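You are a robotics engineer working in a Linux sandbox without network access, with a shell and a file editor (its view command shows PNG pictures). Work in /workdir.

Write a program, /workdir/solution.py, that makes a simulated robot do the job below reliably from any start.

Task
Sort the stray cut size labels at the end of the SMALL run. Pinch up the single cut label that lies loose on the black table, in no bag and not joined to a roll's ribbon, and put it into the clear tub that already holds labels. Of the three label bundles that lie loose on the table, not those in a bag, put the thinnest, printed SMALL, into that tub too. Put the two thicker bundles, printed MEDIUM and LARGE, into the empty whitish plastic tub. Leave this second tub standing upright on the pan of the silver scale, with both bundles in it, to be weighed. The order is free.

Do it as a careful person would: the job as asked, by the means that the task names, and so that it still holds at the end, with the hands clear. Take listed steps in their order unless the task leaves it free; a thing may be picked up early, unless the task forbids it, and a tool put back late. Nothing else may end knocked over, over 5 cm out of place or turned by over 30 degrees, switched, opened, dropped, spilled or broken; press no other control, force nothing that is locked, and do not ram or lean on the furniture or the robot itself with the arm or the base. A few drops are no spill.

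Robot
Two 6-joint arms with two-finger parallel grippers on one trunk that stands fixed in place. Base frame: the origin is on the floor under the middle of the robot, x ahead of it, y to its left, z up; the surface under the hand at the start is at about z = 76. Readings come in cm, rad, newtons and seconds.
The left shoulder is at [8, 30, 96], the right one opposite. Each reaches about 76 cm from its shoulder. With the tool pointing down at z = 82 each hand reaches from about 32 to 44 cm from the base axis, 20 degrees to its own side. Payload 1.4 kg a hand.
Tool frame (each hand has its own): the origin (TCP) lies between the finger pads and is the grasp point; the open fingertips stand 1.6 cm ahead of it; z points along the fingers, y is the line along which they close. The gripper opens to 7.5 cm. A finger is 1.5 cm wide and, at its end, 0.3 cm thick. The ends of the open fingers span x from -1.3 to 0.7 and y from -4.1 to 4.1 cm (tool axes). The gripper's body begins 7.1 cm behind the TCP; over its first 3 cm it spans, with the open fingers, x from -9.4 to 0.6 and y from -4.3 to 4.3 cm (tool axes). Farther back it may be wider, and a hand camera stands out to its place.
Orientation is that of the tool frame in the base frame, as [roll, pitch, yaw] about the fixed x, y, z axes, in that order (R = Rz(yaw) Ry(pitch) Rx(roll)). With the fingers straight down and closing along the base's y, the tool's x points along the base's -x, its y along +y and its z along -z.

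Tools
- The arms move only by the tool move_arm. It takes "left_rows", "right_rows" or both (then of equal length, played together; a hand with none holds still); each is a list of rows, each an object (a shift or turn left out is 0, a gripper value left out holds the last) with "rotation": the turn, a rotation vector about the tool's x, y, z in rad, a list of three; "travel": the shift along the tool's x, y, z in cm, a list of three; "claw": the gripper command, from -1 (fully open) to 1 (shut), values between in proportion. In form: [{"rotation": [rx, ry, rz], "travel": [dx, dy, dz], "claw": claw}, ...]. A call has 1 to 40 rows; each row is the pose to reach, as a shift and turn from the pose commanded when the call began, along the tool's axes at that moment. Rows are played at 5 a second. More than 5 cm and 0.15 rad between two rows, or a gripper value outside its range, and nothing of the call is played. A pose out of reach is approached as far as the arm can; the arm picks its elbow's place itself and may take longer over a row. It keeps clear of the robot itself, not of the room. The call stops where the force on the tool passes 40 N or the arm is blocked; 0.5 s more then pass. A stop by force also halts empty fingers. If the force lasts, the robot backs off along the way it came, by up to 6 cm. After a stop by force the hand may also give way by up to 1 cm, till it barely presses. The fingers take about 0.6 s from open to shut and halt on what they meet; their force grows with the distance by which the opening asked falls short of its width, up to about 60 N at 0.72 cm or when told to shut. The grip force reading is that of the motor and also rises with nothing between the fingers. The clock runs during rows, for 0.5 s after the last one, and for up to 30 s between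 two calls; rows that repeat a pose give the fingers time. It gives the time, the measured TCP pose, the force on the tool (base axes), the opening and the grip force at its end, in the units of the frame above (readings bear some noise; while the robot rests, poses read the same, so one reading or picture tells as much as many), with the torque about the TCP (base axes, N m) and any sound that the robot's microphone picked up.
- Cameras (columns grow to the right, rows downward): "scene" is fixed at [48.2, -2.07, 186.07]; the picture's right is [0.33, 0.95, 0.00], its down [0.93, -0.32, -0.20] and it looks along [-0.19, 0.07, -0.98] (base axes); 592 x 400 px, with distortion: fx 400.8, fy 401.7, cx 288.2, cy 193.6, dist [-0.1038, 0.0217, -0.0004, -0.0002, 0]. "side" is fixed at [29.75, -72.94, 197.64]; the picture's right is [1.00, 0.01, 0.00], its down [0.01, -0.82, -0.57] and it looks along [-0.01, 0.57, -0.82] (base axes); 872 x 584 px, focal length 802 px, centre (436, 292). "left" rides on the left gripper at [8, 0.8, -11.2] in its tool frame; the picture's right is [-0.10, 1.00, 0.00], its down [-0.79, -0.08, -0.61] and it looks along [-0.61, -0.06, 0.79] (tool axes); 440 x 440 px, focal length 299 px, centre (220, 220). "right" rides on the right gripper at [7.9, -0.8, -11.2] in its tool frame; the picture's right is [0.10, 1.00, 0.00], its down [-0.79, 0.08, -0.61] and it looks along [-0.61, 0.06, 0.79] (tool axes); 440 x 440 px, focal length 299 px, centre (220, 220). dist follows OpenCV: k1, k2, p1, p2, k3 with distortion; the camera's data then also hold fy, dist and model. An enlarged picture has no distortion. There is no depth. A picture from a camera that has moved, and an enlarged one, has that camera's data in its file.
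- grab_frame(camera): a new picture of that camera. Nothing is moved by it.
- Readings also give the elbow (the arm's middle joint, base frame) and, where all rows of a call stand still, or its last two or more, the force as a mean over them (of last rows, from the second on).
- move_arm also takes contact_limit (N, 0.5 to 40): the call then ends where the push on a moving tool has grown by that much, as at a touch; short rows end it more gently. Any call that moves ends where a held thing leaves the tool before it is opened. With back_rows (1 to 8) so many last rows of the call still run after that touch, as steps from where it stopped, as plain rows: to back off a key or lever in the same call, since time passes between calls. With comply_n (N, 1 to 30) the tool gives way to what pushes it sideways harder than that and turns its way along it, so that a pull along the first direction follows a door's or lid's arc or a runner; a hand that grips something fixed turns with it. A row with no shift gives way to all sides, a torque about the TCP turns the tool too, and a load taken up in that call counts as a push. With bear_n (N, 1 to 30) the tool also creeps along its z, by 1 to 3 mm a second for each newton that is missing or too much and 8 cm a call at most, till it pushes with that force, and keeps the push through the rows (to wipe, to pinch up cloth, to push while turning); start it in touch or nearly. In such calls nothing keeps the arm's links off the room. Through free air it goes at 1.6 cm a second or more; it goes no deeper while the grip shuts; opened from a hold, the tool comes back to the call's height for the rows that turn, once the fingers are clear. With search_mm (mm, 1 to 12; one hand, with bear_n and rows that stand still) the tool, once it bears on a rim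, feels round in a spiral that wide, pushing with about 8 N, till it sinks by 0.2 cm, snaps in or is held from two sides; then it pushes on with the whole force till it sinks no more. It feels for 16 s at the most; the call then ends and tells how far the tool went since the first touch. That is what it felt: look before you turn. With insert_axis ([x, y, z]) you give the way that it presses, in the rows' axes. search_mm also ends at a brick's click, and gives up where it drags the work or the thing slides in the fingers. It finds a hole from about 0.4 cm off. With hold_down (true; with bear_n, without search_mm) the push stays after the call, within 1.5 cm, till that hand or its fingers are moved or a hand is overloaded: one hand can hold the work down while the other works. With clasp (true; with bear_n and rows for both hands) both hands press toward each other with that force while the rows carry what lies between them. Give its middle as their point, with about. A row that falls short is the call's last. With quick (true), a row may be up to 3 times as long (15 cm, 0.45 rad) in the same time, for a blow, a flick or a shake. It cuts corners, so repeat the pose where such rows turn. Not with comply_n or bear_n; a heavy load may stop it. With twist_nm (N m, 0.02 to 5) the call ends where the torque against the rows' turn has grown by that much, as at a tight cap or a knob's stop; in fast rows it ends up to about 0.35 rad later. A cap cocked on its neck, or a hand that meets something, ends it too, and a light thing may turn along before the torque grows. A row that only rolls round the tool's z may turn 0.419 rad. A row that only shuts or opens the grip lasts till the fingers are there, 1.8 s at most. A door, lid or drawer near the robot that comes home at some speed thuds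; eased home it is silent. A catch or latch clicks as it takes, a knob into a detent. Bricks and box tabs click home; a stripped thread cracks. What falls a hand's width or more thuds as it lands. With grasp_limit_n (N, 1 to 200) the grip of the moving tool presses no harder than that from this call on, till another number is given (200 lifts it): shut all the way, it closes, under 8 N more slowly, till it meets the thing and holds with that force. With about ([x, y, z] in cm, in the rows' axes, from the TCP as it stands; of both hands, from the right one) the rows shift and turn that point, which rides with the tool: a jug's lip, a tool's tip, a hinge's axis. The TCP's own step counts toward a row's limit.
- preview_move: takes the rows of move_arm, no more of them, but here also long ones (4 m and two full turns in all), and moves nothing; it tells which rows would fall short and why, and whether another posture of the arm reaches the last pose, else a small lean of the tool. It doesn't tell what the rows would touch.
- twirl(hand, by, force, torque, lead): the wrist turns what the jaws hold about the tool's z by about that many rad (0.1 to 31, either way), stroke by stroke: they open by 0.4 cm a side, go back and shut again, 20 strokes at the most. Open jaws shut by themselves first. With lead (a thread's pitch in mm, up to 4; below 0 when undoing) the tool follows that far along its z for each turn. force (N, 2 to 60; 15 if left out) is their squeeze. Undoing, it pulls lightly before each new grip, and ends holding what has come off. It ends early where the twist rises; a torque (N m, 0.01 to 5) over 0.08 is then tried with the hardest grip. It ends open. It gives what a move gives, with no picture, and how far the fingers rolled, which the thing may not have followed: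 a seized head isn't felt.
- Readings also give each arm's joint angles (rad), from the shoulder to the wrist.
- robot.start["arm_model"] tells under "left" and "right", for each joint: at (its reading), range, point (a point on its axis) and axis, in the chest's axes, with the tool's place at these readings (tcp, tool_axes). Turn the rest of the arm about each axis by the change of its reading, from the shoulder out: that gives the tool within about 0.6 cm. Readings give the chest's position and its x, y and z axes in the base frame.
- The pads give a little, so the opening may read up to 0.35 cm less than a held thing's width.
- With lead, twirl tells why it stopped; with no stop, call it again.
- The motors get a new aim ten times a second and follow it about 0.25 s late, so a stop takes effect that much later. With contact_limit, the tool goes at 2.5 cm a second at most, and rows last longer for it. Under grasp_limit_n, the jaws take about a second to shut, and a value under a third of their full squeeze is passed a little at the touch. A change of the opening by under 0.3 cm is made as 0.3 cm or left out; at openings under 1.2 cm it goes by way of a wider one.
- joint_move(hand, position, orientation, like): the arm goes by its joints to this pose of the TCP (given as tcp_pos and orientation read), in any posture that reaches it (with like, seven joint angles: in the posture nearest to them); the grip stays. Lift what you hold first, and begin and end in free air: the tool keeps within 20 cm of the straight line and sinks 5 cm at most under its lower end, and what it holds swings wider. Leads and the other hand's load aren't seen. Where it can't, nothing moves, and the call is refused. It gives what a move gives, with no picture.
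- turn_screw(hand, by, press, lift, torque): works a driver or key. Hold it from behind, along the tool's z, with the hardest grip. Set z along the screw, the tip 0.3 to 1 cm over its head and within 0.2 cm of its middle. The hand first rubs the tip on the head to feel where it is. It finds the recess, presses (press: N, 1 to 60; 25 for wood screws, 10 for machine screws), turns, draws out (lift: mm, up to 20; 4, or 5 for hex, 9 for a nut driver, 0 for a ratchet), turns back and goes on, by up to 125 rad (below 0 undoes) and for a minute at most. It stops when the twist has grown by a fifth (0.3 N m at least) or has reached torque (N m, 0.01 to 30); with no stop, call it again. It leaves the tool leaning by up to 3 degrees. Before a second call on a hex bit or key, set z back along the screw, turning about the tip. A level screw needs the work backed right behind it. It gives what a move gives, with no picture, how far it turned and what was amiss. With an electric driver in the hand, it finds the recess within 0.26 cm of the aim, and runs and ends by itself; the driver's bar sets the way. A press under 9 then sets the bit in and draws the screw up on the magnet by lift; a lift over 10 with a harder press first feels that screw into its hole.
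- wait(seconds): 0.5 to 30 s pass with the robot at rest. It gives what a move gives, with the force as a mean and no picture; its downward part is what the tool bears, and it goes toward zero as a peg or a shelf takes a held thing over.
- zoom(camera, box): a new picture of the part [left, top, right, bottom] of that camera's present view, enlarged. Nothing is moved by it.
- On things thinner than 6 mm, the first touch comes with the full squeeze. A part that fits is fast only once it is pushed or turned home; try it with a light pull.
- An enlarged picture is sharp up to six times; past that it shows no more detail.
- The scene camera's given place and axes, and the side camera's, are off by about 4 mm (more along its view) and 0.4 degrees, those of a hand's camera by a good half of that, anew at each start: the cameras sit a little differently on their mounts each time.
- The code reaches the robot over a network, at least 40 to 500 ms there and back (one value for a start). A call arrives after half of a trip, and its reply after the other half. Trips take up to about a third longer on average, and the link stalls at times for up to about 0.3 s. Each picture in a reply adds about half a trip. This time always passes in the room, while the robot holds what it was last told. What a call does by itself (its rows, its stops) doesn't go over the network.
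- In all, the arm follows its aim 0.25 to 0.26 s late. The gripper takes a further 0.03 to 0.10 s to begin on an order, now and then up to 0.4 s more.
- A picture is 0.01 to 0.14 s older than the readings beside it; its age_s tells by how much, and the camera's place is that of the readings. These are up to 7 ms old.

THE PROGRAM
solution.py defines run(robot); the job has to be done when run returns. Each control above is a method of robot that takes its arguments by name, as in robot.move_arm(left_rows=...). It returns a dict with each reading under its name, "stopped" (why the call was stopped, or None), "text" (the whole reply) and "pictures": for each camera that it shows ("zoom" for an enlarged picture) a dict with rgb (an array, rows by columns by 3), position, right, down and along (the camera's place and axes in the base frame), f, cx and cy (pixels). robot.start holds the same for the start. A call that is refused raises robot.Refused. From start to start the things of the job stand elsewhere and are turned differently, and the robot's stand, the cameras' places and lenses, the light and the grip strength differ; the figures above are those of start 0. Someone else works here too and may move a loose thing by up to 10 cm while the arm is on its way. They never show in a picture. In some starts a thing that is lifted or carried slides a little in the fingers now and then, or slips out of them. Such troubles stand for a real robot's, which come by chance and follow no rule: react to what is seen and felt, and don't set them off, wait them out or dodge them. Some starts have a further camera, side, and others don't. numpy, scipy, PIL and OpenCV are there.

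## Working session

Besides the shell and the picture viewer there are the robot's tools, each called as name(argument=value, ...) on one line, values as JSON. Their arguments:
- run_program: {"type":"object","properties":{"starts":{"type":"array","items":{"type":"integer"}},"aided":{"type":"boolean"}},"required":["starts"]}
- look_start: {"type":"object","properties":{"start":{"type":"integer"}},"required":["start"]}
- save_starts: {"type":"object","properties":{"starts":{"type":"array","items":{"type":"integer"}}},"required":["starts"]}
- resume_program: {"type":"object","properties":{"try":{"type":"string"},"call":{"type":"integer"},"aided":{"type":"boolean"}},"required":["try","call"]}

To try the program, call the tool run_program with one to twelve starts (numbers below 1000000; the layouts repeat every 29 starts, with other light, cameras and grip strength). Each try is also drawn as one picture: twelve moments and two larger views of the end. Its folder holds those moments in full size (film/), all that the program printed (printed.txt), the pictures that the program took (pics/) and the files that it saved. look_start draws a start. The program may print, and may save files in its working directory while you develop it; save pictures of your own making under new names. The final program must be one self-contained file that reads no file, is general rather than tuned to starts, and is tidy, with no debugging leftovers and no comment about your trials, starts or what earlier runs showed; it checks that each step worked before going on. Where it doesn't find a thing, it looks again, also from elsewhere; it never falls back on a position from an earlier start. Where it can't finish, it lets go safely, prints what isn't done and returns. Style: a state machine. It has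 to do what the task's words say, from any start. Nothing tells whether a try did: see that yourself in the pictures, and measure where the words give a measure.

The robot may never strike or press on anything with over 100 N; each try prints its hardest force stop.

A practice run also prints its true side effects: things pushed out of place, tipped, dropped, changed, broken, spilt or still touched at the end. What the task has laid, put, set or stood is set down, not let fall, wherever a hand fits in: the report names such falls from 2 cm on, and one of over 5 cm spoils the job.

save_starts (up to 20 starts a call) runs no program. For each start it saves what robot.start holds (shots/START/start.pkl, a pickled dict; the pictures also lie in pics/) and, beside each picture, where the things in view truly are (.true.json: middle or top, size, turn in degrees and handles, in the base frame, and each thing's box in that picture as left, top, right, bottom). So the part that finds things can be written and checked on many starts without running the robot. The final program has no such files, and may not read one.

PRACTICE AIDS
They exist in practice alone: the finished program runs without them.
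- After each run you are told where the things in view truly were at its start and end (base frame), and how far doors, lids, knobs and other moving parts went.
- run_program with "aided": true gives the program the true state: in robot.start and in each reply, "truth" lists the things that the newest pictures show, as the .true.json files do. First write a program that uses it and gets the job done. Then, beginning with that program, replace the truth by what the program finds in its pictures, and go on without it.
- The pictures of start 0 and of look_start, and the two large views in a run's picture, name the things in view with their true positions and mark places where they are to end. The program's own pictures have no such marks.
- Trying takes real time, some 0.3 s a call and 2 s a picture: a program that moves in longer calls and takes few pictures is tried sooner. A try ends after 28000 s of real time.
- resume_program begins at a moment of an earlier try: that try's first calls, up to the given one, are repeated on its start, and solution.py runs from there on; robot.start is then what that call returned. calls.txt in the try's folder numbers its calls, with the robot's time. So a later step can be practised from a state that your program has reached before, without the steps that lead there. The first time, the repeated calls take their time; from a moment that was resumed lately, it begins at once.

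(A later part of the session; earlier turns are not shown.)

```bash
cd /workdir; for d in runs/0[01]* runs/02[0-5]*; do n=$(cat $d/log.txt $d/printed.txt 2>/dev/null | grep -c "^ *T "); t=$(grep -c truth $d/solution.py 2>/dev/null); if [ "$n" = 0 ]; then echo "$d truthrefs=$t lines=$(wc -l < $d/solution.py) last: $(tail -1 $d/printed.txt | cut -c1-100)"; fi; done
```

```text
runs/003_start4 truthrefs=0 lines=36 last: {'stopped': None, 'text': 'clock: 26.1\nleft_tcp_pos: [42.25, 19.96, 100.2]\nleft_orientation: [3.13
runs/004_start4 truthrefs=0 lines=23 last: it found no way there; nothing moved
runs/005_start0 truthrefs=1 lines=36 last: 
runs/005_start19 truthrefs=1 lines=36 last: 
runs/005_start2 truthrefs=1 lines=36 last: 
runs/005_start23 truthrefs=1 lines=36 last: 
runs/006_start0 truthrefs=0 lines=21 last: {'name': 'single cut label', 'centre': [27.2, -24.7, 76.0], 'corners': [[30.4, -25.1, 76.0], [26.0, 
runs/007_start0 truthrefs=0 lines=28 last: released ([27.2, -24.9, 76.6], 77.9, 1.0, [[26.5, -22.5, 77.7], [24.7, -24.9, 76.0], [28.0, -27.5, 7
runs/008_start0 truthrefs=0 lines=29 last: ([27.3, -25.4, 83.4], 85.0, 0.56, [[25.5, -24.0, 83.7], [25.6, -24.1, 83.6], [26.9, -27.4, 83.8], [2
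runs/008_start1 truthrefs=0 lines=29 last: ([187.7, 208.4, 204.2], 206.5, 0.61, [[188.7, 210.4, 205.9], [189.5, 210.3, 205.4], [186.6, 207.5, 2
runs/008_start2 truthrefs=0 lines=29 last: ([32.5, -25.0, 76.0], 76.1, 1.0, [[31.3, -21.9, 76.0], [29.2, -24.6, 76.0], [33.6, -28.1, 76.1], [35
runs/008_start3 truthrefs=0 lines=29 last: ([27.3, -20.3, 84.8], 86.4, 0.45, [[25.0, -18.7, 84.7], [25.0, -18.7, 84.7], [29.2, -22.2, 83.7], [2
runs/008_start4 truthrefs=0 lines=29 last: ([31.8, -25.0, 79.5], 81.1, 0.56, [[32.8, -23.5, 80.1], [30.1, -24.8, 78.8], [31.6, -27.1, 78.5], [3
runs/008_start5 truthrefs=0 lines=29 last: ([32.6, -19.7, 76.1], 76.4, 1.0, [[31.5, -16.7, 76.1], [29.4, -19.3, 76.2], [33.8, -22.8, 76.1], [35
runs/009_start6 truthrefs=0 lines=33 last: up F -2.0 op 0.15 g 55.7 z 81.31 roll -0.011  ([32.7, -29.9, 82.2], 83.8, 0.45)
runs/009_start7 truthrefs=0 lines=33 last: up F -2.5 op 0.0 g 53.3 z 81.07 roll -0.01  ([27.7, -25.5, 86.6], 89.6, 0.35)
runs/009_start8 truthrefs=0 lines=33 last: up F -1.8 op 0.14 g 56.7 z 81.33 roll -0.014  ([32.1, -24.8, 82.3], 83.6, 0.61)
runs/009_start9 truthrefs=0 lines=33 last: up F -1.9 op 0.14 g 58.0 z 81.7 roll -0.013  ([27.3, -25.3, 83.4], 84.7, 0.45)
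runs/010_start4 truthrefs=0 lines=1131 last:   stack label [27. 38.] m 0.61 0.60 s 0.38 LARGE [0.23 0.27 0.29] red 0.08 dark 0.31
runs/011_start0 truthrefs=0 lines=1144 last: 
runs/011_start1 truthrefs=0 lines=1144 last: LARGE: it is not where it was
runs/011_start2 truthrefs=0 lines=1144 last: SMALL: the fingers met something
runs/011_start3 truthrefs=0 lines=1144 last: MEDIUM: it is not where it was
runs/011_start5 truthrefs=0 lines=1144 last: LARGE: not found
runs/011_start6 truthrefs=0 lines=1144 last: LARGE: it is not where it was
runs/012_start3 truthrefs=0 lines=1160 last: risen [58.6 20.9 92.2] [ 0.43 -0.03 -0.9 ] 3.05 [-5.5, 2.1, -2.3] [0.213, 0.972, 0.0, 0.611, 1.213, 
runs/013_start3 truthrefs=0 lines=1164 last: parked [19.6 54.  97.9] [ 0.05  0.14 -0.99] 3.05 [-2.0, -4.2, -3.8] [-1.012, 0.117, 0.0, 1.674, 1.30
runs/021_start20 truthrefs=0 lines=6 last: left
runs/024_start46 truthrefs=6 lines=1391 last: spare tub[38.2,16.7,83.5]4 200 LARGE[38.0,16.8,79.6]4
```

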